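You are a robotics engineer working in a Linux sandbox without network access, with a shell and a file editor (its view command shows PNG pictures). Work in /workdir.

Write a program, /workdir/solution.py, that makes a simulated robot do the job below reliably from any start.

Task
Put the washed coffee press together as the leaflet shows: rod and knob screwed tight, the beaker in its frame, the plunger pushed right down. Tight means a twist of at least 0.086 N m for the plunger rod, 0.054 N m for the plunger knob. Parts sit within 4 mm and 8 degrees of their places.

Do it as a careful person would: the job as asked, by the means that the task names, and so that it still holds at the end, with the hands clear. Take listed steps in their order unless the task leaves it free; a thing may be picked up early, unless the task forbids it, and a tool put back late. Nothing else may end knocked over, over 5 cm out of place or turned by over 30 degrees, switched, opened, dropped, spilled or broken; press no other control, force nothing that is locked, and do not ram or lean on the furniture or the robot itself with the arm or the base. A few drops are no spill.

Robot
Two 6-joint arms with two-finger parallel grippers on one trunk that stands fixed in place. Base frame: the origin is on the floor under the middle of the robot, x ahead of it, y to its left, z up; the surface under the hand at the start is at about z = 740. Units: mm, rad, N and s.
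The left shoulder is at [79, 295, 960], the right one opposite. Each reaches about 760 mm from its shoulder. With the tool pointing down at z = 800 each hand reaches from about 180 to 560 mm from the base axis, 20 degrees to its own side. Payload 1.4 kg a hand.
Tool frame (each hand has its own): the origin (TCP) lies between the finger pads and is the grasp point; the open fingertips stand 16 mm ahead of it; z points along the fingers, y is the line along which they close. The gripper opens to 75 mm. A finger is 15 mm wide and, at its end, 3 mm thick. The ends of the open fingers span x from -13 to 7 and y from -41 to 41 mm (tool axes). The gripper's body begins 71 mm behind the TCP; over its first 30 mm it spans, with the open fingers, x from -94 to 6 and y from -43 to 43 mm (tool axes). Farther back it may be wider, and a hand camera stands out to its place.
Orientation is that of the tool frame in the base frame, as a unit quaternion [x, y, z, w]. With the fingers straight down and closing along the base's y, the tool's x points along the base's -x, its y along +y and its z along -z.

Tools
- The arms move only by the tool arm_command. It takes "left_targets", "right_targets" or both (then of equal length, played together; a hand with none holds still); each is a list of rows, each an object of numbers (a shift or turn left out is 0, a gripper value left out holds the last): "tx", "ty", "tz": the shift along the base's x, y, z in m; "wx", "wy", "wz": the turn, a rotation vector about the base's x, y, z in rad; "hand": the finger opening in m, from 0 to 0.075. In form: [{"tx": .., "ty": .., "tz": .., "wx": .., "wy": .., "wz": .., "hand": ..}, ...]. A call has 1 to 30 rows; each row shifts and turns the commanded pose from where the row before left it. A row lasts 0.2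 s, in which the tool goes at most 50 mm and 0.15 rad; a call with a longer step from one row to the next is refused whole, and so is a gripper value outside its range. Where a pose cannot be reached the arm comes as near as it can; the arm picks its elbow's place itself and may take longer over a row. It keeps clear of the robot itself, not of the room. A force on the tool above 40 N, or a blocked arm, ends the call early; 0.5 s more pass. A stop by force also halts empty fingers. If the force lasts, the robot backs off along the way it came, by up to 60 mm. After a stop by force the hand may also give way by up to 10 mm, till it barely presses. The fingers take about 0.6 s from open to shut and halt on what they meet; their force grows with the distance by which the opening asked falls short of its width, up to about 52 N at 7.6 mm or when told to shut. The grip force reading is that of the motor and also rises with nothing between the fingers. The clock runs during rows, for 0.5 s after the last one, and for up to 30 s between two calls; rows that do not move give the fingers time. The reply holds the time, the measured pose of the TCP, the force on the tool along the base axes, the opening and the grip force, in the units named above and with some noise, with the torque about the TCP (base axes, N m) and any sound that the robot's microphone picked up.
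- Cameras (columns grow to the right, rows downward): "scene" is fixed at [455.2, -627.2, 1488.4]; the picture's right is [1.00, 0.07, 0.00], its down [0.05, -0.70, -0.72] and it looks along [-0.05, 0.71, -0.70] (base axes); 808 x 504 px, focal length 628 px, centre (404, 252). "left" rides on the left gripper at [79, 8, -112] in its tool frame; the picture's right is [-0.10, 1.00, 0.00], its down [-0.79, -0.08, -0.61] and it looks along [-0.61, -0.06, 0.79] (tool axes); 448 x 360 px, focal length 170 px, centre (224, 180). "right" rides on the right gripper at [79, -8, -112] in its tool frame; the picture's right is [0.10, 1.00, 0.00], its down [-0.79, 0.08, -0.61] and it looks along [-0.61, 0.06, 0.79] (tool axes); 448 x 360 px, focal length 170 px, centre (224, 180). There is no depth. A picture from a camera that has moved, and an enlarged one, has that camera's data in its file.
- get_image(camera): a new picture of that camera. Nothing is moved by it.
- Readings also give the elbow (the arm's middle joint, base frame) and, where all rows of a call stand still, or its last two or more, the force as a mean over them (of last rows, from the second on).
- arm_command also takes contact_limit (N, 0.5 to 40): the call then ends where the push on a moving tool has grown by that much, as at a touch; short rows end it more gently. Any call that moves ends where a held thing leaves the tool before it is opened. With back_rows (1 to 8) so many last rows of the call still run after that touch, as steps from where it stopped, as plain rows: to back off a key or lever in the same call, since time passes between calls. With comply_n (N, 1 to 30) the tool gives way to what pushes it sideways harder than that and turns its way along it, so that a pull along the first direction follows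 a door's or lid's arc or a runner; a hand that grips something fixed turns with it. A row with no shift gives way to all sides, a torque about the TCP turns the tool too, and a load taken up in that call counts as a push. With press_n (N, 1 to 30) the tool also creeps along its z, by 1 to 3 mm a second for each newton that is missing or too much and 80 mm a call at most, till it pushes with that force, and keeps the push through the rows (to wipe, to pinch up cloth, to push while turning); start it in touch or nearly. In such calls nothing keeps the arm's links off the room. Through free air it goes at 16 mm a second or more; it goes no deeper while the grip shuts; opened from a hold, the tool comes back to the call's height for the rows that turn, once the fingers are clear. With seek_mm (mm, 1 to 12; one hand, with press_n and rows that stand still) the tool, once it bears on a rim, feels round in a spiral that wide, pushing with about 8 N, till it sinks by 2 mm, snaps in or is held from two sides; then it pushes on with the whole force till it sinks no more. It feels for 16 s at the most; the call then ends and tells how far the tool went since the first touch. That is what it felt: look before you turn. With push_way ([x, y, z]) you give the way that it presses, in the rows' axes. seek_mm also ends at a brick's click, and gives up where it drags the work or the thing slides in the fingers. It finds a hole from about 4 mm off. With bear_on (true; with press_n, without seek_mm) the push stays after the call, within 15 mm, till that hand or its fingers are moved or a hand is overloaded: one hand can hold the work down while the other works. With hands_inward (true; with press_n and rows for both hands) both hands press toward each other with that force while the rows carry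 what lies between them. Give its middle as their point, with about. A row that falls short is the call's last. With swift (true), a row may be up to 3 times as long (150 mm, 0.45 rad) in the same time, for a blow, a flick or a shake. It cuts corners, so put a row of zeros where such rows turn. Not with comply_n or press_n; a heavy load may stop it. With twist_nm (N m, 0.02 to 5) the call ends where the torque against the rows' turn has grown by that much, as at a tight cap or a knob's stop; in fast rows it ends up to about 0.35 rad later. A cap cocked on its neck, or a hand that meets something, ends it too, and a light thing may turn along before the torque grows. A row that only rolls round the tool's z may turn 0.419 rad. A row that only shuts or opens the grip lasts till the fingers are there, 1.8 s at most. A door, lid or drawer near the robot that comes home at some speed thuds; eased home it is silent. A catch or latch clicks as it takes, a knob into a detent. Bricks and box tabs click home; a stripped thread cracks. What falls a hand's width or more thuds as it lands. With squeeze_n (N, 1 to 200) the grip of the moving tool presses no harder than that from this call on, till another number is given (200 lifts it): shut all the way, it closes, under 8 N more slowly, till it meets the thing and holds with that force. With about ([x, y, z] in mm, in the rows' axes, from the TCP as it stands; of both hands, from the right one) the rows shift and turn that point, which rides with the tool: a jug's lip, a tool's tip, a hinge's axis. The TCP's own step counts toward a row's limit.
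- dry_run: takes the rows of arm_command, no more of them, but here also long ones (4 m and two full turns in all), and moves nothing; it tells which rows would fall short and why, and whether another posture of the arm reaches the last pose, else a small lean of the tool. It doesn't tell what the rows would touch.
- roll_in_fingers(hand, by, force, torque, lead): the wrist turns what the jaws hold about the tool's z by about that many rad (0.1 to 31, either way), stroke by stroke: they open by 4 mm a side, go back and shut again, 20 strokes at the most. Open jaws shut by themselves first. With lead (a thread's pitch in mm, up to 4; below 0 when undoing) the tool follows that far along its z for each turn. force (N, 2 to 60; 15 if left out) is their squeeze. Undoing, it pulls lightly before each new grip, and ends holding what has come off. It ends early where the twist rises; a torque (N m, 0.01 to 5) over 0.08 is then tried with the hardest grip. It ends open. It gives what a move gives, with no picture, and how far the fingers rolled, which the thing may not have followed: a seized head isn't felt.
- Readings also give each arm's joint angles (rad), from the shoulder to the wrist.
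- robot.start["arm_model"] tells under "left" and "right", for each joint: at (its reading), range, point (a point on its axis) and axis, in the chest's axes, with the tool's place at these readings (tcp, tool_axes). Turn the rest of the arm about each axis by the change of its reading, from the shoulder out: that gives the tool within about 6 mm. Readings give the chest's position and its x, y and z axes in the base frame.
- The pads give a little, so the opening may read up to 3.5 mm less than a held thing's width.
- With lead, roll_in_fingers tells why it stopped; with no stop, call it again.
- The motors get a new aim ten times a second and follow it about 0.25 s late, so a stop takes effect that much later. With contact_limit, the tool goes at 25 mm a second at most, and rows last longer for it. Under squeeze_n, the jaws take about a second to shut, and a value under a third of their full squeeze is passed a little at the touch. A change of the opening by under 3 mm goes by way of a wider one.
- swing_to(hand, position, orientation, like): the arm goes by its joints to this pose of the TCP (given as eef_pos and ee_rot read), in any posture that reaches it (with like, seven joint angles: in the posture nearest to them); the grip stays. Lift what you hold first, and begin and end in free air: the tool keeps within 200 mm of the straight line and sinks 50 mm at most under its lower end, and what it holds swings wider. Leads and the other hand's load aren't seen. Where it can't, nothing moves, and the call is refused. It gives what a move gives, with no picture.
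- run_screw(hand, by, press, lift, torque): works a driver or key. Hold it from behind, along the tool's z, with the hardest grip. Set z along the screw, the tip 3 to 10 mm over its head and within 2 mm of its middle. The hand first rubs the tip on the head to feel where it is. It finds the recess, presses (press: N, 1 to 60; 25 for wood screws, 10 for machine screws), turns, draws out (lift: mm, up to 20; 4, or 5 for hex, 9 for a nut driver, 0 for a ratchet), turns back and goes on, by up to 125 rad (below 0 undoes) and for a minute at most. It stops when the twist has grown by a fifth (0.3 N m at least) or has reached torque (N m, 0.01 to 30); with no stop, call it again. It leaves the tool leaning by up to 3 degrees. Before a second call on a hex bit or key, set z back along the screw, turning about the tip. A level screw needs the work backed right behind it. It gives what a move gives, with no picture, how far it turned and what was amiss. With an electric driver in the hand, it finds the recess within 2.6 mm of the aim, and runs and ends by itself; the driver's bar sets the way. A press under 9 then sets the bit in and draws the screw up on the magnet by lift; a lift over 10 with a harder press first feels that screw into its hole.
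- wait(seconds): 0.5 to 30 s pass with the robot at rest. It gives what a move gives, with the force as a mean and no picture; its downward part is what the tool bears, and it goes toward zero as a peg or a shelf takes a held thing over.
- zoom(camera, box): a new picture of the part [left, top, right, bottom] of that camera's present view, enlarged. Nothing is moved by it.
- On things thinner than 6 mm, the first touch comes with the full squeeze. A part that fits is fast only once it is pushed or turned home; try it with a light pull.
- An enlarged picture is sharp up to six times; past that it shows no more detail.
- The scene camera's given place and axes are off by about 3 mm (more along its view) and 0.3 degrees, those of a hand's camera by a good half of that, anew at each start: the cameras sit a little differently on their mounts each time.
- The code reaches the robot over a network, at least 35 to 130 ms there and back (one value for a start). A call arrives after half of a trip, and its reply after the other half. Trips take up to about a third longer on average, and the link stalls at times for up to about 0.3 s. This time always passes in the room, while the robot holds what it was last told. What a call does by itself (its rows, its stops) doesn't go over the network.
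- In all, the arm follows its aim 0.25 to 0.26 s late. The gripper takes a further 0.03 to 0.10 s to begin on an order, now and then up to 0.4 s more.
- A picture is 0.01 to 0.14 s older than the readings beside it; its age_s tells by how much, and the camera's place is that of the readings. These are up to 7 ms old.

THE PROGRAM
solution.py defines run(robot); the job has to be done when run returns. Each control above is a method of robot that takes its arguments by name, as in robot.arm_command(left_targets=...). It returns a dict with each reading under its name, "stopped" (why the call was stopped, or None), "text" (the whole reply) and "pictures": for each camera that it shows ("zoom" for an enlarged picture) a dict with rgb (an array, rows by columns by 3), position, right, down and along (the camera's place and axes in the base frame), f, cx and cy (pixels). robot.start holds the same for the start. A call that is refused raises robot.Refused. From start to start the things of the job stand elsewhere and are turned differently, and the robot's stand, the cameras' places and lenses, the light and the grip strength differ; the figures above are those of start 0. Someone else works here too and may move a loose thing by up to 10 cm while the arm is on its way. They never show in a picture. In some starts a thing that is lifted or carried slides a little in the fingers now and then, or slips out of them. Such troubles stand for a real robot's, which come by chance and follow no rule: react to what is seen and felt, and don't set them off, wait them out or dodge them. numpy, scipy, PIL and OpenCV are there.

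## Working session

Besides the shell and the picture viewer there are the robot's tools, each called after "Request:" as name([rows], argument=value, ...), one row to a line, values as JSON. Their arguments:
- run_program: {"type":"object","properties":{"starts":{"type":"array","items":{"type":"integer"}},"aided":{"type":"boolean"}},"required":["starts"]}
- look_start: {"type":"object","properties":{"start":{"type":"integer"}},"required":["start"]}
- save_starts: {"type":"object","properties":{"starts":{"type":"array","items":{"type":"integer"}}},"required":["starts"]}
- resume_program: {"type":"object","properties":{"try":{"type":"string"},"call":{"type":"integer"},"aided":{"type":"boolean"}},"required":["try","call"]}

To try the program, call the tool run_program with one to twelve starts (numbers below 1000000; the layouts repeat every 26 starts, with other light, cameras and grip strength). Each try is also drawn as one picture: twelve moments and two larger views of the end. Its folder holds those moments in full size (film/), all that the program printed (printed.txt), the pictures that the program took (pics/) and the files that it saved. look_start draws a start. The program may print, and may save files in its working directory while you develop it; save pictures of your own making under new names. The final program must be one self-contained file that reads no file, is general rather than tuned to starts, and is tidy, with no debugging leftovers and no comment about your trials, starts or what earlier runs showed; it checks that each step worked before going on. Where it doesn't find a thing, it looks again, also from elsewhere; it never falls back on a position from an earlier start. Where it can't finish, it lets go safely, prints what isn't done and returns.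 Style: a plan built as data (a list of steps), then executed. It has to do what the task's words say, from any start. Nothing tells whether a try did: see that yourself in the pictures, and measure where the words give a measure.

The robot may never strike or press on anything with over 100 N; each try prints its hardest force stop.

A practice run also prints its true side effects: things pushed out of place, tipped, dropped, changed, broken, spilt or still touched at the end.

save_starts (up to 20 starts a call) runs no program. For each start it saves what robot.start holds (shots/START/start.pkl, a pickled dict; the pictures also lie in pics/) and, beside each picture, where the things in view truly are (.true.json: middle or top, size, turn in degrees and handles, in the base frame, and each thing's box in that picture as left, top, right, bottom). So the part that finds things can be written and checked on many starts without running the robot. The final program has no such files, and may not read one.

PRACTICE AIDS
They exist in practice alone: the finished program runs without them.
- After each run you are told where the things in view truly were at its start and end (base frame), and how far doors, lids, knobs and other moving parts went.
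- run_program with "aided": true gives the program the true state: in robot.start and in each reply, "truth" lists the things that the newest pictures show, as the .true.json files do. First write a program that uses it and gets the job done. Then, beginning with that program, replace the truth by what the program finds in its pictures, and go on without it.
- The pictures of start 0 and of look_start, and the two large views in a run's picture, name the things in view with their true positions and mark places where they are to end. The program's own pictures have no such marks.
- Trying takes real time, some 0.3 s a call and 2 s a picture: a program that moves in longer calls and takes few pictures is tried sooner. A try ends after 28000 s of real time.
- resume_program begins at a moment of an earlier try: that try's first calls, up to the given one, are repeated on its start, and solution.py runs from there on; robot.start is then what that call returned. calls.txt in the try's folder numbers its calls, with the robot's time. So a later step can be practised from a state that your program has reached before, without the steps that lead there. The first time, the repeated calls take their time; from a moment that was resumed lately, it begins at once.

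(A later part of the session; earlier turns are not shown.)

```bash
cd /workdir; cat src/f_scene.py src/g_plan.py
```

```text
# ---------------------------------------------------------------- keeping track of the things

TILES = ([20, 0, 244, 180], [204, 0, 428, 180])
HANDLE = ((48, 88), (56, 97), (66, 98), (73, 88), (75, 72), (75, 56))
REGION = np.array([[200, -480], [740, 480]])


class Scene:
    """Both arms, the things on the table, and the ways of looking at them."""

    def __init__(self, robot):
        self.robot, self.belief = robot, Belief()
        self.arms = [Arm(robot, side, self.belief) for side in ("left", "right")]
        self.things = {name: Thing(self.belief, name) for name in SHAPES}
        self.fixtures = []

    def other(self, arm):
        return self.arms[arm is self.arms[0]]

    def standing(self, but=()):
        return [thing for thing in self.things.values() if thing.known and not thing.holder and thing not in but]

    def snap(self, arm, box):
        picture = self.robot.zoom(camera=arm.side, box=[float(edge) for edge in box])["pictures"]["zoom"]
        return View(picture, arm.eye, arm.tone)

    def cover(self, thing):
        """A function that tells which points the hands or the other things hide from an eye."""
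        hands = [(arm.opening, inv(arm.tool)) for arm in self.arms]
        others = [([(a, b, foot + low, foot + high) for shape, foot in other.stack for a, b, low, high in shape.solids],
                   inv(other.pose)) for other in self.things.values() if other.known and other is not thing]

        def hidden(points, eye):
            return np.any([hidden_by_hand(opening, apply(back, points), apply(back, eye)) for opening, back in hands]
                          + [hidden_by_solids(solids, apply(back, points), apply(back, eye), 0.4) for solids, back in others], 0)
        return hidden

    def doubt(self, arm, thing):
        """The covariance of a thing's pose against an arm's camera, and its deviation across the view."""
        jacobian = thing.jacobian() - arm.jacobian(thing.foot, of_camera=True)
        covariance = jacobian @ self.belief.covariance @ jacobian.T
        middle = thing.point(thing.height / 2)
        ray = unit(middle - arm.eye[:3, 3])
        across = (np.eye(3) - np.outer(ray, ray)) @ np.c_[np.eye(3), np.cross(np.eye(3), middle - thing.foot).T]
        return covariance, np.sqrt(np.linalg.eigvalsh(across @ covariance @ across.T).max())

    def accept(self, arm, eye, thing, fit, limit=4.5):
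        """Takes a fit, made from the camera pose eye, into the belief unless it is too far from what is expected."""
        middle = np.average(fit.points, axis=0, weights=fit.weights)
        ray, lean = middle - eye[:3, 3], 0.006 + 0.8 / max(np.ptp(fit.points @ fit.pose[:3, 2]), 25)
        flaws = np.c_[0.008 * np.r_[ray, 0, 0, 0], np.eye(6, 3) * (0.08 + 0.0004 * norm(ray)),
                      lean * np.r_[np.cross(np.eye(3), fit.pose[:3, 3] - middle).T, np.eye(3)],
                      np.r_[0, 0, 0, fit.pose[:3, 2]]]
        into = np.kron(np.eye(2), eye[:3, :3].T)
        noise, seen = into @ (fit.covariance + flaws @ flaws.T) @ into.T, inv(eye) @ fit.pose

        def model():
            jacobian = thing.jacobian() - arm.jacobian(thing.foot, of_camera=True)
            return difference(seen, inv(arm.eye) @ thing.pose), np.kron(np.eye(2), arm.eye[:3, :3].T) @ jacobian

        if self.belief.surprise(model, noise) > limit:
            return False
        self.belief.update(model, noise)
        return True

    def track(self, arm, view, thing):
        """Measures a thing near the pose in which it is expected; tells whether it is there."""
        view.pose = arm.eye
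        covariance, across = self.doubt(arm, thing)
        covariance = 4 * covariance + np.diag(spread(0.5, 0.5, 0.005) ** 2)
        hidden = self.cover(thing)
        fits = [view.fit(thing.stack, thing.pose, covariance, np.clip(2.5 * across, 0.8, 3), hidden)]
        if across > 1.5 or not fits[0] or fits[0].quality < 0.5:
            fits += [view.fit(thing.stack, frame(shift) @ thing.pose, covariance, 1.4, hidden)
                     for shift in view.shifts(thing.stack, thing.pose, across + 1, hidden, 2)]
        fits = sorted(filter(None, fits), key=lambda fit: -fit.quality)
        enough = np.interp(across, [3, 8], [0.32, 0.5])
        return any(self.accept(arm, view.pose, thing, fit) for fit in fits if fit.quality > max(enough, 0.8 * fits[0].quality))

    def search(self, view, thing, roam):
        """Likely poses of a standing thing in a view, within roam of its place, as (merit, fit)."""
        low, high = REGION
        if thing.known:
            low, high = np.maximum(low, thing.foot[:2] - roam), np.minimum(high, thing.foot[:2] + roam)
        hidden = self.cover(thing)
        shape, rise = thing.face
        for likeness, place in view.candidates(shape, TABLE + thing.rest + rise, low, high, 3):
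            place = place - Z * rise
            ray = place + Z * thing.height / 2 - view.eye
            fits = [view.fit(thing.stack, frame(place + ray * depth), np.diag(spread(20, 20, 0.03) ** 2), 3.5, hidden)
                    for depth in (0, -0.06, 0.06)]
            fit = max(filter(None, fits), key=lambda fit: fit.quality, default=None)
            if fit and fit.quality > 0.38:
                yield min(likeness, 1) * min(fit.quality / thing.shape.quality, 1.05), fit

    def spot(self, arm, view, things, roam=np.inf):
        """Searches a view for things, the best matches first, and gives those that it found.

        Each sighting adds to a thing's merit; a match elsewhere counts only if it has more merit than that.
        """
        view.pose, found = arm.eye, []
        finds = [(merit - 0.2 * (thing.name == "beaker"), merit, thing, fit)
                 for thing in things for merit, fit in self.search(view, thing, roam) if merit > 0.68]
        for _, merit, thing, fit in sorted(finds, key=lambda find: -find[0]):
            place = apply(arm.eye @ inv(view.pose), fit.pose[:3, 3])
            rivals = [other for other in self.standing([thing]) if not (thing.fallen or other.fallen)
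                      and norm((other.foot - place)[:2]) < 0.8 * (other.shape.radius + thing.shape.radius)]
            if thing in found or any(other in found or other.merit > merit for other in rivals):
                continue
            if thing.known and self.accept(arm, view.pose, thing, fit):
                thing.merit += merit
            elif merit > thing.merit and self.adopt(arm, view.pose, thing, fit, place):
                thing.merit = merit
            else:
                continue
            found.append(thing)
            for other in rivals:
                other.known, other.merit = False, 0.0
        return found

    def adopt(self, arm, eye, thing, fit, place):
        """Takes a fit as a thing's new place, if the thing can stand there at the size that it shows."""
        before = self.belief.mean.copy(), self.belief.covariance.copy(), thing.axes, thing.known
        thing.stand(place, 60)
        if self.accept(arm, eye, thing, fit):
            thing.handle = None
            return True
        self.belief.mean, self.belief.covariance, thing.axes, thing.known = before
        return False

    def find_handle(self, view):
        """Finds which way the frame's black handle points, if the view shows it."""
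        holder = self.things["frame"]
        angles = np.linspace(0, 2 * np.pi, 120, endpoint=False)
        headings = np.c_[np.cos(angles), np.sin(angles), 0 * angles]
        points = holder.foot + np.array([headings * out + Z * up for out, up in HANDLE]).transpose(1, 0, 2)
        seen = ~self.cover(holder)(points.reshape(-1, 3), view.eye).reshape(points.shape[:2])
        score = (view.sample(view.dark, view.project(points)) * seen).mean(1)
        score = (score + np.roll(score, 1) + np.roll(score, -1)) / 3
        if score.max() > 0.6:
            holder.handle = headings[score.argmax()]

    def window(self, arm, things, margin, near=None, span=45):
        """The part of an arm's picture that shows the things, or what of them is within span of the point near."""
        back, low, high = inv(arm.eye), [], []
        for thing in things:
            balls = thing.balls()
            if near is not None:
                distance = norm(apply(thing.pose, balls[:, :3]) - near, axis=1)
                balls = balls[distance < max(span, distance.min() + 28)]
            local = apply(back @ thing.pose, balls[:, :3])
            depth = np.maximum(local[:, 2:], 20)
            pixels = arm.size / 2 + arm.focal * local[:, :2] / depth
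            room = arm.focal * (balls[:, 3:] + margin + 2 * self.doubt(arm, thing)[1]) / depth * 1.2
            low.append((pixels - room).min(0))
            high.append((pixels + room).max(0))
        low, high = np.clip(np.min(low, 0), 0, arm.size), np.clip(np.max(high, 0), 0, arm.size)
        half = arm.size / 2 * np.clip(((high - low) / arm.size).max(), 1 / 6, 1)
        centre = np.clip((low + high) / 2, half, arm.size - half)
        return np.r_[centre - half, centre + half]

    def look(self, arm, *things, **part):
        """Measures things in one enlarged picture; tells for each whether it was seen."""
        view = self.snap(arm, self.window(arm, things, 3, **part))
        return [self.track(arm, view, thing) or
                (not thing.holder and self.doubt(arm, thing)[1] > 2 and bool(self.spot(arm, view, [thing], 25)))
                for thing in things]

    def orient(self, arm, target):
        """Lets a camera that has just come measure the whole of a target and the things round it."""
        around = [thing for thing in self.standing() if norm(thing.foot - target.foot) < 170]
        view = self.snap(arm, self.window(arm, around if self.doubt(arm, target)[1] > 3 else [target], 0))
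        for thing in sorted(around, key=lambda thing: -thing.shape.quality):
            self.track(arm, view, thing)


# ---------------------------------------------------------------- choosing poses and ways

def gap_to_columns(balls, columns):
    if not len(columns) or not len(balls):
        return np.inf
    out = norm(balls[:, None, :2] - columns[:, :2], axis=2) - columns[:, 2]
    up = balls[:, 2:3] - columns[:, 3]
    return (np.hypot(np.maximum(out, 0), np.maximum(up, 0)) + np.minimum(np.maximum(out, up), 0) - balls[:, 3:]).min()


def lifted(tool, height, back=0.0):
    """A tool pose raised, and drawn back against its heading."""
    return frame(Z * height - back * np.cross(tool[:3, 1], Z)) @ tool


class Planner(Scene):
    """Finds poses and ways that keep the arms clear of the things and of each other."""

    def gauge(self, arm, opening, touching=(), load=None, alone=False, sink=0.0):
        """A function that gives an arm's least clearance at true joint angles.

        The fingers and the load (a thing and its pose in the hand) may meet the things in touching, and then
        the table and the fixtures too. With alone, the other arm is taken to be out of the way; with sink, to be
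        about to come down that far.
        """
        others = [column for thing in self.standing(touching) for column in thing.columns()]
        near = [column for thing in touching if not thing.holder for column in thing.columns()]
        handles = [column for thing in self.standing() for column in thing.handle_columns()]
        loose = others + ([] if touching else self.fixtures)
        for_links, for_fingers = np.array(others + near + handles + self.fixtures), np.array(loose + handles)
        for_load = np.array(loose + [column for thing in self.standing(touching) for column in thing.handle_columns()])
        other = self.other(arm)
        facing = np.vstack(other.balls(other.home if alone else other.true_angles, other.opening)[:2])
        if other.held and not alone:
            facing = np.vstack([facing, np.c_[apply(other.held.pose, other.held.balls()[:, :3]), other.held.balls()[:, 3]]])
        if sink:
            facing = np.vstack([facing, facing - [0, 0, sink, 0]])
        carried = np.c_[apply(load[1], load[0].balls()[:, :3]), load[0].balls()[:, 3]] if load else np.zeros((0, 4))

        def gap(angles):
            links, fingers, tool = arm.balls(angles, opening)
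            cargo = np.c_[apply(tool, carried[:, :3]), carried[:, 3]]
            both = np.vstack([links, fingers, cargo])
            low = links if touching else both
            x, y, z, radius = both[6:].T
            trunk = np.minimum(np.maximum(x - 110, z - 1030), np.hypot(x, y) - 100) - radius
            apart = norm(both[:, None, :3] - facing[:, :3], axis=2) - both[:, 3:] - facing[:, 3]
            return min(gap_to_columns(links, for_links), gap_to_columns(fingers, for_fingers), gap_to_columns(cargo, for_load),
                       (low[:, 2] - low[:, 3]).min() - TABLE, trunk.min(), apart.min() - 10)
        return gap

    @staticmethod
    def strain(angles):
        """How awkward joint angles are."""
        return (0.3 * angles[5] ** 2 + angles[4] ** 2 + 2 * max(0, 1.1 - angles[2]) ** 2
                + 4 * max(0, abs(angles[3]) - 1.15) ** 2)

    def stance(self, arm, tool, centre, gap, shifts):
        """The best turn of a tool pose about the upright through centre, as (cost, pose); no pose if none fits.

        The pose must also fit when it is lifted and drawn back by each of the shifts.
        """
        best = np.inf, None
        for swing in np.linspace(-1.5, 1.5, 21):
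            pose = arm.swung(tool, centre, swing)
            path = [arm.solve(lifted(pose, *shift), 0.05) for shift in [(0, 0), *shifts]]
            if any(angles is None for angles in path) or max(map(self.strain, path)) > best[0]:
                continue
            room = min(map(gap, path))
            cost = max(map(self.strain, path)) + 12 / max(room, 1)
            if room > 3 and cost < best[0]:
                best = cost, pose
        return best

    @staticmethod
    def sweep(arm, tool, centre, gap, swing):
        """The swings, leftmost and rightmost, to which a tool pose can turn from a swing and keep clear."""
        ends = []
        for step in (0.2, -0.2):
            end = swing
            while abs(end + step) < 1.65:
                angles = arm.solve(arm.swung(tool, centre, end + step), 0.06)
                if angles is None or angles[2] < 0.8 or gap(angles) < 8:
                    break
                end += step
            ends.append(end)
        return ends

    @staticmethod
    def raised(arm, pose, height):
        """The pose lifted to a height, and drawn towards the shoulder as far as it must be to be reached."""
        pose = lifted(pose, max(0, height - pose[2, 3]))
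        inward = unit((arm.base - pose[:3, 3]) * [1, 1, 0])
        for shift in range(0, 200, 10):
            for lean in (0, 0.15, 0.3):
                nearer = moved(pose, np.r_[inward * shift, np.cross(Z, inward) * lean * (shift > 0)])
                if arm.solve(nearer, 0.03) is not None:
                    return nearer
        return pose

    @staticmethod
    def exits(arm, angles, gap):
        """The three roomiest short ways, as true joint angles, that lead out of a tight place."""
        found, height = [], Posture(arm.base, angles).tool[2, 3]
        for step in product((-.5, -.25, 0, .25, .5), *[(-.2, 0, .2)] * 3, [0], [0]):
            way = np.linspace(angles, angles + step, 9)
            if np.all((way[-1] > LOWEST) & (way[-1] < HIGHEST)) and Posture(arm.base, way[-1]).tool[2, 3] > height - 30:
                rooms = np.array([gap(between) for between in way])
                if rooms.min() > min(rooms[0], 8) - 3:
                    found.append((min(rooms[1:].min(), 20) + min(rooms[-1], 60) / 3 - 5 * norm(step), list(way)))
        return [way for _, way in sorted(found, key=lambda option: -option[0])[:3]]

    def bridge(self, arm, first, last, gap):
        """True joint angles that lead up, across and down from the first to the last, or None."""
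        ends = [Posture(arm.base, angles).tool for angles in (first, last)]
        floor, best = min(gap(first), gap(last), 15) - 4, (8, None)
        for height in (0, 860, 910, 960, 1010, 1060, 1110) if arm.held else (930, 980, 1030, 1080, 1120, 0):
            up, down = (arm.line(pose, self.raised(arm, pose, height), 25) for pose in ends)
            if up is None or down is None:
                continue
            count = int(max(abs(down[-1] - up[-1]) / [.06, .06, .07, .1, .1, .12])) + 2
            across = list(np.linspace(up[-1], down[-1], count + 1)[1:])
            room = min(map(gap, across))
            if room > best[0] and min(map(gap, up + down)) > floor:
                best = room, up + across + down[-2::-1]
                if room > 35:
                    break
        return best[1]

    def route(self, arm, goal):
        """True joint angles that lead clear of everything to a tool pose, or None."""
        gap = self.gauge(arm, arm.opening, load=arm.held and (arm.held, arm.held.local))
        end = arm.solve(goal, -0.06)
        if end is None:
            return None

        def ends():
            yield [arm.true_angles], [end]
            outs, backs = ([[angles], *self.exits(arm, angles, gap)] for angles in (arm.true_angles, end))
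            yield from islice(product(outs, backs), 1, None)

        for out, back in ends():
            between = self.bridge(arm, out[-1], back[-1], gap)
            if between:
                return out[1:] + between + back[::-1]

    def travel(self, arm, goal):
        path = self.route(arm, goal)
        if path is None:
            self.retire(self.other(arm))
            path = self.route(arm, goal)
        if path is None:
            raise Trouble(f"no free way for the {arm.side} arm")
        arm.follow(path)
        arm.anchor()

    def retire(self, arm):
        """Takes an arm back to its own side."""
        if abs(arm.true_angles - arm.home).max() > 0.15:
            path = self.route(arm, Posture(arm.base, arm.home).tool)
            if path is None:
                raise Trouble(f"no free way back for the {arm.side} arm")
            arm.follow(path)

    def lookout(self, arm, points, things, across=None, tilts=(0.55, 0.75, 0.95, 1.15, 1.3)):
        """A tool pose from which an arm's camera sees points on the things, if it can be at right angles to across."""
        centre, other = points.mean(0), self.other(arm)
        gap, back = self.gauge(arm, arm.opening, sink=45), inv(other.tool)
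        solids = [([x, y, 0], [(0, radius, 0, top)]) for thing in self.standing(things) for x, y, radius, top in
                  thing.columns() + thing.handle_columns()]
        radial, best = np.arctan2(*(centre - arm.base)[1::-1]), (np.inf, None)
        for swing, tilt, distance in product(np.linspace(-1.2, 1.2, 13), tilts, (200, 240, 290, 350)):
            axes = pointing(centre, radial + swing, tilt)[:3, :3]
            sight = axes @ unit(Z - 0.1 * X)
            eye = centre - sight * distance
            pose = frame(eye - axes @ arm.lens[:3, 3], axes)
            angles = arm.solve(pose, 0.05)
            if angles is None:
                continue
            cost = distance / 200 + 0.3 * self.strain(angles) + 4 * (tilt - 0.8) ** 2
            if across is not None:
                cost += 3 * (unit(sight[:2]) @ unit(across[:2])) ** 2
            if cost < best[0]:
                hidden = [hidden_by_hand(other.opening, apply(back, points), apply(back, eye))]
                hidden += [hidden_by_solids(solid, points - origin, eye - origin, 3) for origin, solid in solids]
                room = gap(angles)
                cost += 4 * np.any(hidden, 0).mean() + 15 / max(room, 1)
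                if room > 20 and cost < best[0]:
                    best = cost, pose
        if best[1] is None:
            raise Trouble(f"the {arm.side} camera finds no place to look from")
        return best[1]

    def free_place(self, thing):
        """A place among the parts, and so on the table, that is roomy and near both arms."""
        others = self.standing([thing])
        columns = np.array([column for other in others for column in other.columns() + other.handle_columns()] + self.fixtures)
        hull = cv2.convexHull(np.float32([other.foot[:2] for other in self.standing()]))
        grid = [place for place in product(range(250, 600, 8), range(-300, 301, 8)) if cv2.pointPolygonTest(hull, place, True) > -25]
        places = np.array([thing.foot[:2], *grid])
        gaps = norm(places[:, None] - columns[:, :2], axis=2) - columns[:, 2]
        crowding = np.maximum(np.where(columns[:, 3] > TABLE + 50, 100, 60) - gaps, 0).max(1)
        reach = np.array([norm(places - arm.base[:2], axis=1) for arm in self.arms])
        cost = (crowding / 20) ** 2 + (np.maximum(reach.max(0) - 440, 0) / 30) ** 2 + 100 * (gaps.min(1) < 42)
        cost[0] -= 0.7
        return np.r_[places[cost.argmin()], TABLE]
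```

```bash
cd /workdir; sed -n 1,290p src/h_job.py
```

```text
# ---------------------------------------------------------------- handling the parts

@dataclass
class Grip:
    """How a part is held: at which height and how far ahead of the TCP, how wide it is at most there, how hard.

    The hand leans by one of the tilts, and comes and goes the way (up, back).
    """
    height: float
    ahead: float
    width: float
    force: float
    opening: float = OPEN
    tilts: tuple = (0.26, 0.4, 0.55, 0.7, 0.1)
    way: tuple = (1, 0)

    def clear(self, distance):
        return distance * np.array(self.way)


@dataclass
class Fitting:
    """How a part goes onto another; heights are on the axis of that other one.

    The part's entry, a height on its own axis, is lined up with the mouth within tolerance and dipped in.
    The hand then takes it further by slide, and its foot ends at seat. The cameras take in span round the mouth.
    """
    part: str
    onto: str
    mouth: float
    seat: float
    dip: float
    tolerance: float
    entry: float = 0.0
    slide: float = 0.0
    span: float = 45.0


GRIPS = {
    "cross plate": Grip(12.5, 10, 8, 25, opening=34),
    "mesh disc": Grip(0.5, 9, 60.6, 15),
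    "spring plate": Grip(1.5, 9, 60, 15),
    "rod": Grip(128, 2, 6, 200, opening=30),
    "lid": Grip(32, 9, 19.3, 25, opening=44, tilts=(0.4, 0.55, 0.26, 0.7)),
    "knob": Grip(12.5, 8, 26.6, 35, opening=52),
    "plunger": Grip(160.5, 5, 26.6, 200, opening=52, tilts=(0.55, 0.7, 0.4, 0.9, 1.1, 1.25)),
    "beaker": Grip(74, 9, 65.8, 35, tilts=(1.22, 1.18, 1.26), way=(0, 1)),
}
SURVEY = ((310, 140, 1010, -0.2, 0.3), (340, 200, 1010, -0.3, 0.75), (480, 130, 1080, -0.4, 0.6),
          (320, 260, 1000, 0.2, 0.45), (330, 60, 980, -0.5, 0.6), (480, 300, 1080, 0, 0.6),
          (400, 230, 980, -0.7, 0.5), (260, 200, 980, -0.5, 0.1))


class Job(Planner):
    """The steps of the job."""

    def __init__(self, robot):
        super().__init__(robot)
        self.mishaps, self.twists = (Trouble, robot.Refused, np.linalg.LinAlgError), {}

    def seek(self, things, enough, roam):
        """Looks over the table from one place after another till all the things have been seen well enough.

        At first they are sought within roam of where they were, then everywhere.
        """
        holder = self.things["frame"]
        for round_, (x, y, z, yaw, tilt) in enumerate(SURVEY):
            for arm in self.arms:
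                if arm.held or all(thing.merit > enough for thing in things) and holder.handle is not None:
                    continue
                self.retire(self.other(arm))
                self.travel(arm, pointing([x, y * arm.outward, z], yaw * arm.outward, tilt))
                for box in TILES:
                    view = self.snap(arm, box)
                    for thing in self.standing():
                        self.track(arm, view, thing)
                    self.spot(arm, view, [thing for thing in things if thing.merit > enough], 70)
                    self.spot(arm, view, [thing for thing in things if thing.merit <= enough], roam if round_ < 3 else np.inf)
                    if holder.known and holder.handle is None:
                        view.pose = arm.eye
                        self.find_handle(view)
        missing = [thing.name for thing in things if not thing.known]
        if missing:
            raise Trouble("could not find the " + ", the ".join(missing))

    def pair(self, fit):
        return self.things[fit.part], self.things[fit.onto]

    # ---- taking and leaving

    @staticmethod
    def lies_flat(thing):
        """Whether a thing lies so low that only the very fingertips can take it."""
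        return GRIPS[thing.name].height < 5 and thing.foot[2] < TABLE + 13

    def grasp(self, thing, foot, tilt):
        """A tool pose that holds the thing, were its foot there; it is still to be turned about the upright."""
        grip = GRIPS[thing.name]
        return pointing(foot + Z * grip.height, 0, tilt) @ frame(-Z * (15 if self.lies_flat(thing) else grip.ahead))

    def delivery(self, arm, thing, tool, goal, near, slide):
        """The best turn of a tool pose that holds a thing at the goal, slides it down and leaves it, as (cost, pose)."""
        grip = GRIPS[thing.name]
        gap = self.gauge(arm, grip.width + 10, [thing, *near], (thing, inv(tool) @ frame(goal)), alone=True)
        return self.stance(arm, tool, goal, gap, [(30, 0), (-slide, 0), grip.clear(45) - [slide, 0]])

    def choose_grasp(self, thing, goal, near, slide):
        """The arm and tool pose that best take the thing, and then can put its foot at the goal."""
        grip, best = GRIPS[thing.name], (np.inf, None, None)
        for arm, (rank, tilt) in product(self.arms, enumerate(grip.tilts)):
            if arm.held or 0.3 * rank > best[0]:
                continue
            gap = self.gauge(arm, grip.opening, [thing, thing.base or thing], alone=True)
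            cost, pose = self.stance(arm, self.grasp(thing, thing.foot, tilt), thing.foot, gap, [(30, 0), grip.clear(55)])
            if cost + 0.3 * rank < best[0]:
                cost += 0.3 * rank + self.delivery(arm, thing, self.grasp(thing, goal, tilt), goal, near, slide)[0]
                best = min(best, (cost, arm, pose), key=lambda choice: choice[0])
        if best[1] is None:
            raise Trouble(f"no way to take the {thing.name}")
        return best[1:]

    def relocate(self, arm, thing):
        """Searches, from where an arm is, for a thing that is not where it was."""
        thing.merit = 0.0
        if not self.spot(arm, self.snap(arm, [74, 0, 374, 241]), [thing], 130):
            raise Trouble(f"the {thing.name} is not where it was")

    def pick(self, thing, goal, near=(), slide=0.0):
        """Takes a thing up so that it can be brought to the goal; gives the arm that holds it."""
        grip = GRIPS[thing.name]
        for _ in range(4):
            if thing.holder:
                break
            arm, pose = self.choose_grasp(thing, goal, near, slide)
            offset = inv(frame(thing.foot)) @ pose
            self.retire(self.other(arm))
            self.travel(arm, lifted(pose, *grip.clear(55)))
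            arm.grip(grip.opening)
            if not self.look(arm, thing)[0] or norm(difference(frame(thing.foot) @ offset, pose)) > 20:
                self.relocate(arm, thing)
                continue
            arm.glide(lifted(frame(thing.foot) @ offset, *grip.clear(12 + 20 * grip.way[1])))
            if self.look(arm, thing)[0]:
                self.close_on(arm, thing, frame(thing.foot) @ offset)
            if not thing.holder:
                arm.grip(grip.opening)
                arm.glide(lifted(frame(thing.foot) @ offset, *grip.clear(55)))
        if not thing.holder:
            raise Trouble(f"could not take the {thing.name}")
        return thing.holder

    def close_on(self, arm, thing, pose):
        """Goes to a tool pose, shuts the fingers on a thing and lifts it, if they hold it."""
        grip = GRIPS[thing.name]
        arm.reach(lifted(pose, 4 * self.lies_flat(thing)))
        if self.lies_flat(thing):
            arm.glide(pose, 3, push=3, touch=True)
        arm.grip(0, grip.force)
        if self.between(arm, thing):
            local, thing.origin = inv(arm.tool) @ thing.pose, thing.foot
            local[1, 3] -= apply(local, Z * grip.height)[1]
            thing.put(local, [1.5, 0.8, 1.5, 0.02, 0.05, 0.02], arm)
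            arm.held = thing
            arm.glide(lifted(arm.tool, 30), 6)
            self.check_hold(arm)

    @staticmethod
    def between(arm, thing):
        """Whether the fingers stand as wide as the thing."""
        return -4.8 < arm.opening - GRIPS[thing.name].width < 0

    def check_hold(self, arm):
        if not self.between(arm, arm.held):
            raise Trouble(f"the {arm.held.name} is out of the hand")

    def release(self, arm):
        arm.send([arm.rest()])
        arm.grip(min(GRIPS[arm.held.name].width + 18, OPEN))
        arm.held.rest, arm.held.fallen, arm.held = 0.0, False, None

    @staticmethod
    def upright(arm):
        """The tool pose that stands an arm's load upright on its foot."""
        return spun(arm.tool, arm.held.foot, lean_between(arm.held.axis, Z))

    def carry(self, arm, goal, near=(), slide=0.0):
        """Brings an arm's load, upright, to a little above the place where its foot is to be."""
        thing = arm.held
        tool = frame(goal - thing.foot) @ self.upright(arm)
        pose = self.delivery(arm, thing, tool, goal, near, slide)[1]
        if pose is None:
            raise Trouble(f"no way to bring the {thing.name} to its place")
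        self.travel(arm, lifted(pose, 30))

    def lower(self, arm, place, push=0.0):
        """Takes an arm's load down, upright, till its foot is at a place; the push sets in on the way."""
        thing = arm.held
        path = arm.line(arm.tool, frame(place - thing.foot) @ self.upright(arm), 5)
        if path is None:
            raise Trouble(f"the {arm.side} arm cannot lower the {thing.name}")
        arm.follow(path, np.linspace(0, push, len(path)), touch=True)

    def set_down(self, arm, place):
        thing = arm.held
        self.carry(arm, place)
        self.look(arm, thing)
        self.lower(arm, place - Z * 2)
        place = thing.foot
        self.release(arm)
        thing.stand(place, 2, thing)
        arm.glide(lifted(arm.tool, *GRIPS[thing.name].clear(45)))
        if not self.look(arm, thing)[0]:
            raise Trouble(f"the {thing.name} does not stand where it was put")

    # ---- putting one part on another

    def watch(self, arm, target, fit, covered=False):
        """Measures an arm's load and its target with both cameras; a covered target need not show."""
        thing, eyes = arm.held, (self.other(arm), arm)
        for span in (fit.span, 200, 200):
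            seen = np.any([self.look(eye, target, thing, near=target.point(fit.mouth), span=span) for eye in eyes], 0)
            self.check_hold(arm)
            if seen[1] and (seen[0] or covered):
                return
            self.belief.loosen(target.index, spread(3, 0, 0) * ~seen[0])
            self.belief.loosen(thing.index, spread(3, 3, 0.1) * ~seen[1])
        raise Trouble(f"lost sight of the {(target if seen[1] else thing).name}")

    def align(self, arm, target, fit, hover=9.0):
        """Holds the load so that a turn of the shoulder alone takes its entry to the mouth; gives how far it is above."""
        thing = arm.held
        for _ in range(12):
            self.watch(arm, target, fit)
            point, goal = thing.point(fit.entry), target.point(fit.mouth)
            way, lean = arm.posture.jacobian(point)[:3, 1], lean_between(thing.axis, target.axis)
            above = (point - goal)[2]
            miss = norm(point - goal - way * above / way[2])
            if norm(lean) > 0.04 or miss > 5 or not 3 < above < hover + 7:
                arm.glide(frame(goal + way * hover / way[2] - point) @ spun(arm.tool, point, lean), 6)
            elif miss > fit.tolerance:
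                arm.trim(point, goal, way, fit.tolerance / 2)
            else:
                return above
        raise Trouble(f"could not line the {thing.name} up")

    def entered(self, arm, target, fit):
        """Whether the entry of an arm's load is seen to be dipped into the target's mouth."""
        thing = arm.held
        self.belief.loosen(target.index, spread(2, 0, 0))
        self.belief.loosen(thing.index, [0.5, 0.2, 0.5, 0.01, 0.03, 0.01])
        self.watch(arm, target, fit, covered=True)
        offset = thing.point(fit.entry) - target.point(fit.mouth)
        inside = offset[2] < -0.6 * fit.dip and norm(offset[:2]) < 16 and thing.axis[2] > 0.99
        if inside:
            target.stand(thing.point(fit.entry), 1.5, thing)
        return inside

    def post(self, watcher, target, height, across=None):
        """Brings a camera to where it sees a target's axis about a height."""
        points = np.array([target.point(height + up) + out for up in (-8, 0, 10, 25) for out in (0 * X, 8 * X, -8 * X, 8 * Y, -8 * Y)])
        self.travel(watcher, self.lookout(watcher, points, [target], across))

    def present(self, thing, target, fit):
        """Holds a thing over its target, with the other hand's camera looking on; gives the arm that holds it."""
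        arm = self.pick(thing, target.point(fit.mouth - fit.entry), [target], fit.slide)
        watcher = self.other(arm)
        self.retire(watcher)
        self.carry(arm, target.point(fit.mouth - fit.entry), [target], fit.slide)
        self.look(arm, thing, target)
        self.post(watcher, target, fit.mouth, target.foot - arm.eye[:3, 3])
        self.orient(watcher, target)
        return arm

    def dip(self, arm, target, fit):
        """Lines an arm's load up and dips its entry into the target's mouth.

        The last bit is a turn of the shoulder alone: the other joints stick meanwhile, which makes that way true.
        """
        descent = self.align(arm, target, fit) + fit.dip + 3
        shoulder = np.eye(6)[1] / -arm.posture.jacobian(arm.held.point(fit.entry))[2, 1]
        arm.follow([arm.true_angles + shoulder * down for down in np.linspace(0, descent, 9)[1:]], touch=True)

    def insert(self, fit):
        """Takes a part and dips it onto or into its target till it is seen to be in; gives the arm that holds it."""
        thing, target = self.pair(fit)
        arm = self.present(thing, target, fit)
        for _ in range(4):
            self.dip(arm, target, fit)
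            for again in (True, False):
                if self.entered(arm, target, fit):
```

```bash
cd /workdir; sed -n 291,520p src/h_job.py; cat src/z_run.py; cat dev/hooks.py; cat dev/dev_solution.py
```

```text
                    return arm
                if again:
                    arm.wiggle(thing.point(fit.entry), 3)
            arm.glide(lifted(arm.tool, 14), 6)
        raise Trouble(f"the {thing.name} does not go onto the {target.name}")

    def slide(self, arm, base, fit, push):
        """Takes a load that has entered its base on down, harder if it sticks; the base centres itself on it."""
        thing, end = arm.held, fit.mouth - fit.entry - fit.slide
        for force in (push, 1.5 * push + 3, 2 * push + 4):
            with suppress(Trouble):
                self.lower(arm, base.point(end), force)
            base.stand(thing.foot, 2, thing)
            if (thing.foot - base.foot)[2] < end + 3 + 5 * (push == 0) or not self.between(arm, thing):
                break

    def leave(self, arm, base, level):
        """Lets a part go on its base and draws the hand off."""
        thing = arm.held
        self.release(arm)
        thing.mount(base, level, 2)
        arm.glide(lifted(arm.tool, *GRIPS[thing.name].clear(max(45, base.point(base.height + 35)[2] - arm.tool[2, 3]))))

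    def measure(self, eyes, thing, doubt):
        """Measures the level at which a thing sits on its base; tells whether it was seen."""
        base = thing.base
        base.stand(base.foot, 2, base)
        thing.mount(base, thing.level, doubt)
        seen = np.any([self.look(eye, base, thing, near=thing.foot, span=2.5 * base.height) for eye in eyes], 0)[1]
        thing.level = (thing.foot - base.foot)[2]
        return seen

    def confirm(self, fit, leeway=2.5):
        """Makes sure, if need be from other places, that a part is down at its seat, and adds it to its base."""
        thing, base = self.pair(fit)
        for watcher in (None, *self.arms):
            if watcher:
                self.retire(self.other(watcher))
                self.post(watcher, base, fit.seat + thing.height / 2)
            thing.level = fit.seat
            eyes = [eye for eye in self.arms if norm(eye.eye[:3, 3] - thing.point(thing.height)) < 400]
            if eyes and self.measure(eyes, thing, leeway) and thing.level < fit.seat + leeway:
                return thing.merge(fit.seat)
        raise Trouble(f"the {thing.name} is not seen to be down on the {base.name}")

    @staticmethod
    def stroke(arm, path, push):
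        """Turns through true joint angles, pushing down harder towards the end; gives the twist there."""
        arm.send(arm.leads(path, np.interp(np.arange(len(path))[::-1], [3, 7], [push, 7])), swift=True)
        twist = arm.twist
        arm.send([arm.rest()])
        return twist

    def hangs(self, arm, base, level):
        """Whether a base is seen to hang from an arm's load, whose foot is at that level on it."""
        thing, place = arm.held, base.foot
        for doubt in (1, 2.5):
            deviation = spread(doubt + 0.015 * level, 1.5, 0.02 * doubt)
            base.put(thing.pose @ frame(-Z * level), deviation, like=thing.jacobian())
            view = self.snap(arm, self.window(arm, [base], 3))
            self.track(arm, view, thing)
            if self.track(arm, view, base):
                return True
        base.stand(place, 6)
        return False

    def choose_winding(self, thing, base):
        """The arm and tool pose that turn a thing on its base with the longest strokes."""
        best = 0.0, None, None
        for tilt, arm in product((0.26, 0.4, 0.55, 0.7), self.arms):
            gap = self.gauge(arm, GRIPS[thing.name].width + 18, [thing, base], alone=True)
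            pose = self.stance(arm, self.grasp(thing, thing.foot, tilt), thing.foot, gap, [(45, 0)])[1]
            if pose is not None:
                angle = np.ptp(self.sweep(arm, pose, thing.foot, gap, arm.swing(pose, thing.foot)))
                best = max(best, (angle - tilt + 0.3 * (norm(arm.tool[:3, 3] - pose[:3, 3]) < 80), arm, pose), key=lambda way: way[0])
        if best[1] is None:
            raise Trouble(f"no way to turn the {thing.name}")
        return best[1:]

    # ---- the steps; each can be taken up again after a mishap

    def survey(self):
        """Finds all the parts; their places tell where the drying board lies and the leaflet leans behind them."""
        self.seek(list(self.things.values()), 1.4, np.inf)
        mesh, rod = (self.things[name].foot for name in ("mesh disc", "rod"))
        self.fixtures = [(*place[:2], 62, TABLE + 8) for place in np.linspace(mesh, rod, 4)]
        self.fixtures += [(*self.things[name].foot[:2], 26, TABLE + 18) for name in ("mesh disc", "spring plate")]
        rear = unit((rod - mesh)[:2])
        last = max((thing.foot[:2] for thing in self.standing()), key=rear.dot)
        self.fixtures += [(*(last + rear * (2000 + back)), 2000, TABLE + top) for back, top in ((80, 90), (130, 180), (180, 270))]

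    def make_room(self):
        """Stands the cross plate where both hands can work on it."""
        base = self.things["cross plate"]
        place = self.free_place(base)
        if base.holder or base.fallen or norm(place - base.foot) > 1:
            self.set_down(self.pick(base, place), place)

    def stack(self, fit, push=0.0):
        """Puts a part onto or into another, takes it down as far as the hand can go, and lets it settle."""
        thing, base = self.pair(fit)
        if not thing.holder and norm((thing.foot - base.foot)[:2]) < 5:
            thing.mount(base, fit.seat, 2)
        if not thing.base:
            arm = self.insert(fit)
            if fit.slide:
                self.slide(arm, base, fit, push)
            self.leave(arm, base, fit.seat)
        self.confirm(fit)

    def start_thread(self, fit):
        """Sets a part on its thread, turns it back and then forward, tries it with a light pull, and lets it go."""
        (thing, base), level = self.pair(fit), fit.mouth - fit.dip
        if thing.base:
            return
        arm = thing.holder
        if not (arm and self.hangs(arm, base, level)):
            arm = self.present(thing, base, fit)
            self.dip(arm, base, fit)
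            self.retire(self.other(arm))
            tool, centre, gap = self.upright(arm), thing.foot, self.gauge(arm, arm.opening + 18, [thing, base])
            first, last = self.sweep(arm, tool, centre, gap, arm.swing(tool, centre))
            last = np.clip(first - 1.2, last, arm.swing(tool, centre))
            arm.follow(arm.arc(tool, centre, min(first, last + 1.6)), 3, touch=True)
            self.stroke(arm, arm.arc(tool, centre, last), 7)
            arm.glide(lifted(arm.tool, 25), 6)
            if not self.hangs(arm, base, level):
                raise Trouble(f"the {thing.name} has not caught the thread")
        self.lower(arm, np.r_[thing.foot[:2], TABLE + level - 2])
        base.stand(thing.foot, 3, thing)
        self.leave(arm, base, level)

    def tighten(self, fit, tight, push):
        """Screws a part down, stroke by stroke, till it is at its seat and the twist has grown by more than tight."""
        (thing, base), grip, twists = self.pair(fit), GRIPS[fit.part], self.twists.setdefault(fit.part, [])
        thing.mount(base, thing.level, 1.5)
        arm, pose = self.choose_winding(thing, base)
        offset, middle = inv(frame(thing.foot)) @ pose, arm.swing(pose, thing.foot)
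        self.retire(self.other(arm))
        self.travel(arm, lifted(pose, 40))
        arm.grip(grip.width + 18)
        if not self.measure([arm], thing, 1.5):
            raise Trouble(f"the {thing.name} is not seen on its thread")
        arm.glide(frame(thing.foot) @ offset)
        while len(twists) < 70:
            first, last = self.sweep(arm, frame(thing.foot) @ offset, thing.foot, self.gauge(arm, arm.opening, [thing, base]), middle)
            arm.follow(arm.arc(frame(thing.foot) @ offset, thing.foot, first), swift=True)
            if not (self.measure([arm], thing, 1) or self.measure([arm], thing, 2)):
                raise Trouble(f"the {thing.name} is not seen on its thread")
            pose = arm.swung(frame(thing.foot) @ offset, thing.foot, first)
            if norm(difference(pose, arm.tool)[:3]) > 2.5:
                arm.reach(pose, 2.5)
            arm.grip(0, grip.force)
            if not self.between(arm, thing):
                raise Trouble(f"the fingers missed the {thing.name}")
            twists.append(self.stroke(arm, arm.arc(arm.tool, thing.point(grip.height), last), push))
            arm.grip(grip.width + 18)
            if thing.level < fit.seat + 1.5 and len(twists) > 4 and min(twists[-2:]) - np.median(twists[:6]) > 1.25 * tight:
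                arm.follow(arm.arc(frame(thing.foot) @ offset, thing.foot, middle), swift=True)
                arm.glide(lifted(arm.tool, 40))
                return self.confirm(fit)
        raise Trouble(f"the {thing.name} does not get tight")

    def sink_plunger(self, fit, push):
        """Puts the plunger into the beaker and pushes it to the bottom; the lid stays behind on the rim."""
        plunger, beaker = self.pair(fit)
        plunger.name = "plunger"
        if not plunger.base:
            self.insert(fit)
            plunger.base, plunger.parts = beaker, {name: plunger.parts[name] for name in ("rod", "knob")}
            beaker.parts["lid"] = fit.mouth - 12.5
        elif not plunger.holder:
            plunger.mount(beaker, plunger.level, 3)
            self.pick(plunger, beaker.point(fit.seat), [beaker])
        arm = plunger.holder
        self.slide(arm, beaker, fit, push)
        self.leave(arm, beaker, fit.seat)
        self.confirm(fit)

    def withdraw(self):
        """Takes both hands clear of the work."""
        for arm in sorted(self.arms, key=lambda arm: -arm.tool[2, 3]):
            self.retire(arm)

    # ---- when a step goes wrong

    def recover(self):
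        """Notes what has been dropped, takes both hands clear, and looks again where everything stands."""
        for arm in self.arms:
            with suppress(*self.mishaps):
                arm.send([arm.rest()] * 3)
                if arm.held and not self.between(arm, arm.held):
                    arm.held.rest, arm.held.fallen = arm.held.shape.rest / 3, True
                    arm.held.stand(arm.held.foot, 30)
                    arm.held = None
                if not arm.held:
                    arm.grip(min(arm.opening + 18, OPEN))
                for _ in range(3):
                    if arm.held or self.gauge(arm, arm.opening)(arm.true_angles) < 40:
                        arm.glide(lifted(arm.tool, 14), 6, touch=True)
        for thing in self.standing():
            if thing.base:
                thing.merge(thing.level)
        if self.fixtures:
            loose = [thing for thing in self.things.values() if not thing.holder and not thing.base]
            for thing in loose:
                thing.merit = 0.0
            self.seek(loose, 0.6, 130)

    def attempt(self, step, arguments):
        """Does a step, anew if it goes wrong; gives what was wrong the last time if it never works."""
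        for _ in range(6):
            try:
                return step(self, *arguments)
            except self.mishaps as mishap:
                reason = str(mishap)
            with suppress(*self.mishaps):
                self.recover()
        return reason

    def give_up(self):
        """Puts down what the hands hold, where there is room or else where it was, and takes them clear."""
        for arm, back in product(self.arms, (False, True)):
            with suppress(*self.mishaps):
                if arm.held:
                    self.set_down(arm, arm.held.origin if back else self.free_place(arm.held))
        with suppress(*self.mishaps):
            self.withdraw()


# ---------------------------------------------------------------- the plan

MESH = Fitting("mesh disc", "cross plate", mouth=18, seat=2.1, dip=6, tolerance=0.5)
SPRING = Fitting("spring plate", "cross plate", mouth=18, seat=3.2, dip=6, tolerance=0.5)
ROD = Fitting("rod", "cross plate", mouth=18, seat=7, dip=5, tolerance=0.45)
LID = Fitting("lid", "cross plate", mouth=155, seat=12, dip=10, tolerance=0.5, entry=20, slide=88, span=200)
KNOB = Fitting("knob", "cross plate", mouth=155, seat=148, dip=2.5, tolerance=0.45, span=70)
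PLUNGER = Fitting("cross plate", "beaker", mouth=118.5, seat=3, dip=8, tolerance=0.7, slide=115)
BEAKER = Fitting("beaker", "frame", mouth=73, seat=5.5, dip=8, tolerance=0.6, slide=63)

PLAN = [
    ("find the parts", Job.survey),
    ("stand the cross plate within reach of both hands", Job.make_room),
    ("lay the mesh disc on the cross plate", Job.stack, MESH),
    ("lay the spring plate on the mesh disc", Job.stack, SPRING),
    ("set the rod on its thread", Job.start_thread, ROD),
    ("screw the rod tight", Job.tighten, ROD, 0.086, 23),
    ("slide the lid onto the rod", Job.stack, LID),
    ("set the knob on its thread", Job.start_thread, KNOB),
    ("screw the knob tight", Job.tighten, KNOB, 0.054, 23),
    ("push the plunger right down in the beaker", Job.sink_plunger, PLUNGER, 10),
    ("stand the beaker in its frame", Job.stack, BEAKER, 4),
    ("take the hands clear", Job.withdraw),
]


def run(robot):
    job = Job(robot)
    for number, (_, step, *arguments) in enumerate(PLAN):
        reason = job.attempt(step, arguments)
        if reason:
            job.give_up()
            print(f"Stopped: {reason}. Not done: " + "; ".join(label for label, *_ in PLAN[number:]) + ".")
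            return
    print("The coffee press is put together.")
from harness import *
import harness as H
from press import *
D=[1,1,1,57,57,57]
wrap(Job,'choose_grasp',lambda r,s,t,*a:log('grasp',t.name,r[0].side,'tilt %.2f'%np.arccos(-r[1][2,2]),r[0].solve(r[1])*57.3))
wrap(Arm,'grip',lambda r,s,o,*a,**k:log('  grip',s.side[0],o,'->',s.opening))
wrap(Arm,'glide',lambda r,s,g,*a,**k:log('  glide',s.side[0],'miss',difference(g,s.tool)*D))
st={}
wrap(Arm,'nudge',lambda r,s,d:log('  nudge',(d*1e3)[2:5],((s.angles-st['q'])*1e3)),lambda s,d:st.update(q=s.angles))
wrap(Arm,'wiggle',lambda r,s,*d:log('wiggle'))
wrap(Planner,'travel',lambda r,s,a,g:log('  travel',a.side[0],g[:3,3],'miss',difference(g,a.tool)*D))
wrap(Job,'watch',lambda r,s,a,t,m,**k:log(' rel',a.held.point(m.entry)-t.point(m.mouth),'lean',lean_between(a.held.axis,t.axis)[:2]*57.3))
wrap(Job,'align',lambda r,s,*a:log('aligned %.1f'%r))
wrap(Job,'measure',lambda r,s,e,t,*a:log('level',t.name,r,'%.1f'%t.level,t.base.foot[:2]))
wrap(Job,'slide',lambda r,s,a,b,*k:log('slid to %.1f'%(a.held.foot-b.foot)[2],a.support))
_st=Job.stroke
def stroke(s,a,path,p):
    r=_st(a,path,p); log('stroke %.1f twist %.2f'%(abs(path[0]-path[-1])[5],r)); return r
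Job.stroke=stroke
wrap(Job,'hangs',lambda r,s,a,b,l:log('hangs',r,a.held.foot-b.foot))
wrap(Job,'relocate',None,lambda s,a,t:log('RELOCATE',t.name))
wrap(Job,'insert',lambda r,s,t,*a,**k:log('inserted'))
last=[]
def tinit(s,*a): Exception.__init__(s,*a); last[:]=[a[0],[f.name for f in traceback.extract_stack()[-12:-1] if f.name not in('g','run','attempt')]]; log('TROUBLE',*last)
Trouble.__init__=tinit
wrap(Job,'recover',None,lambda s:log('RECOVER'))
import sys; sys.path.insert(0,'/workdir/dev')
import harness as H, hooks
def run(robot): H.run(robot)
```

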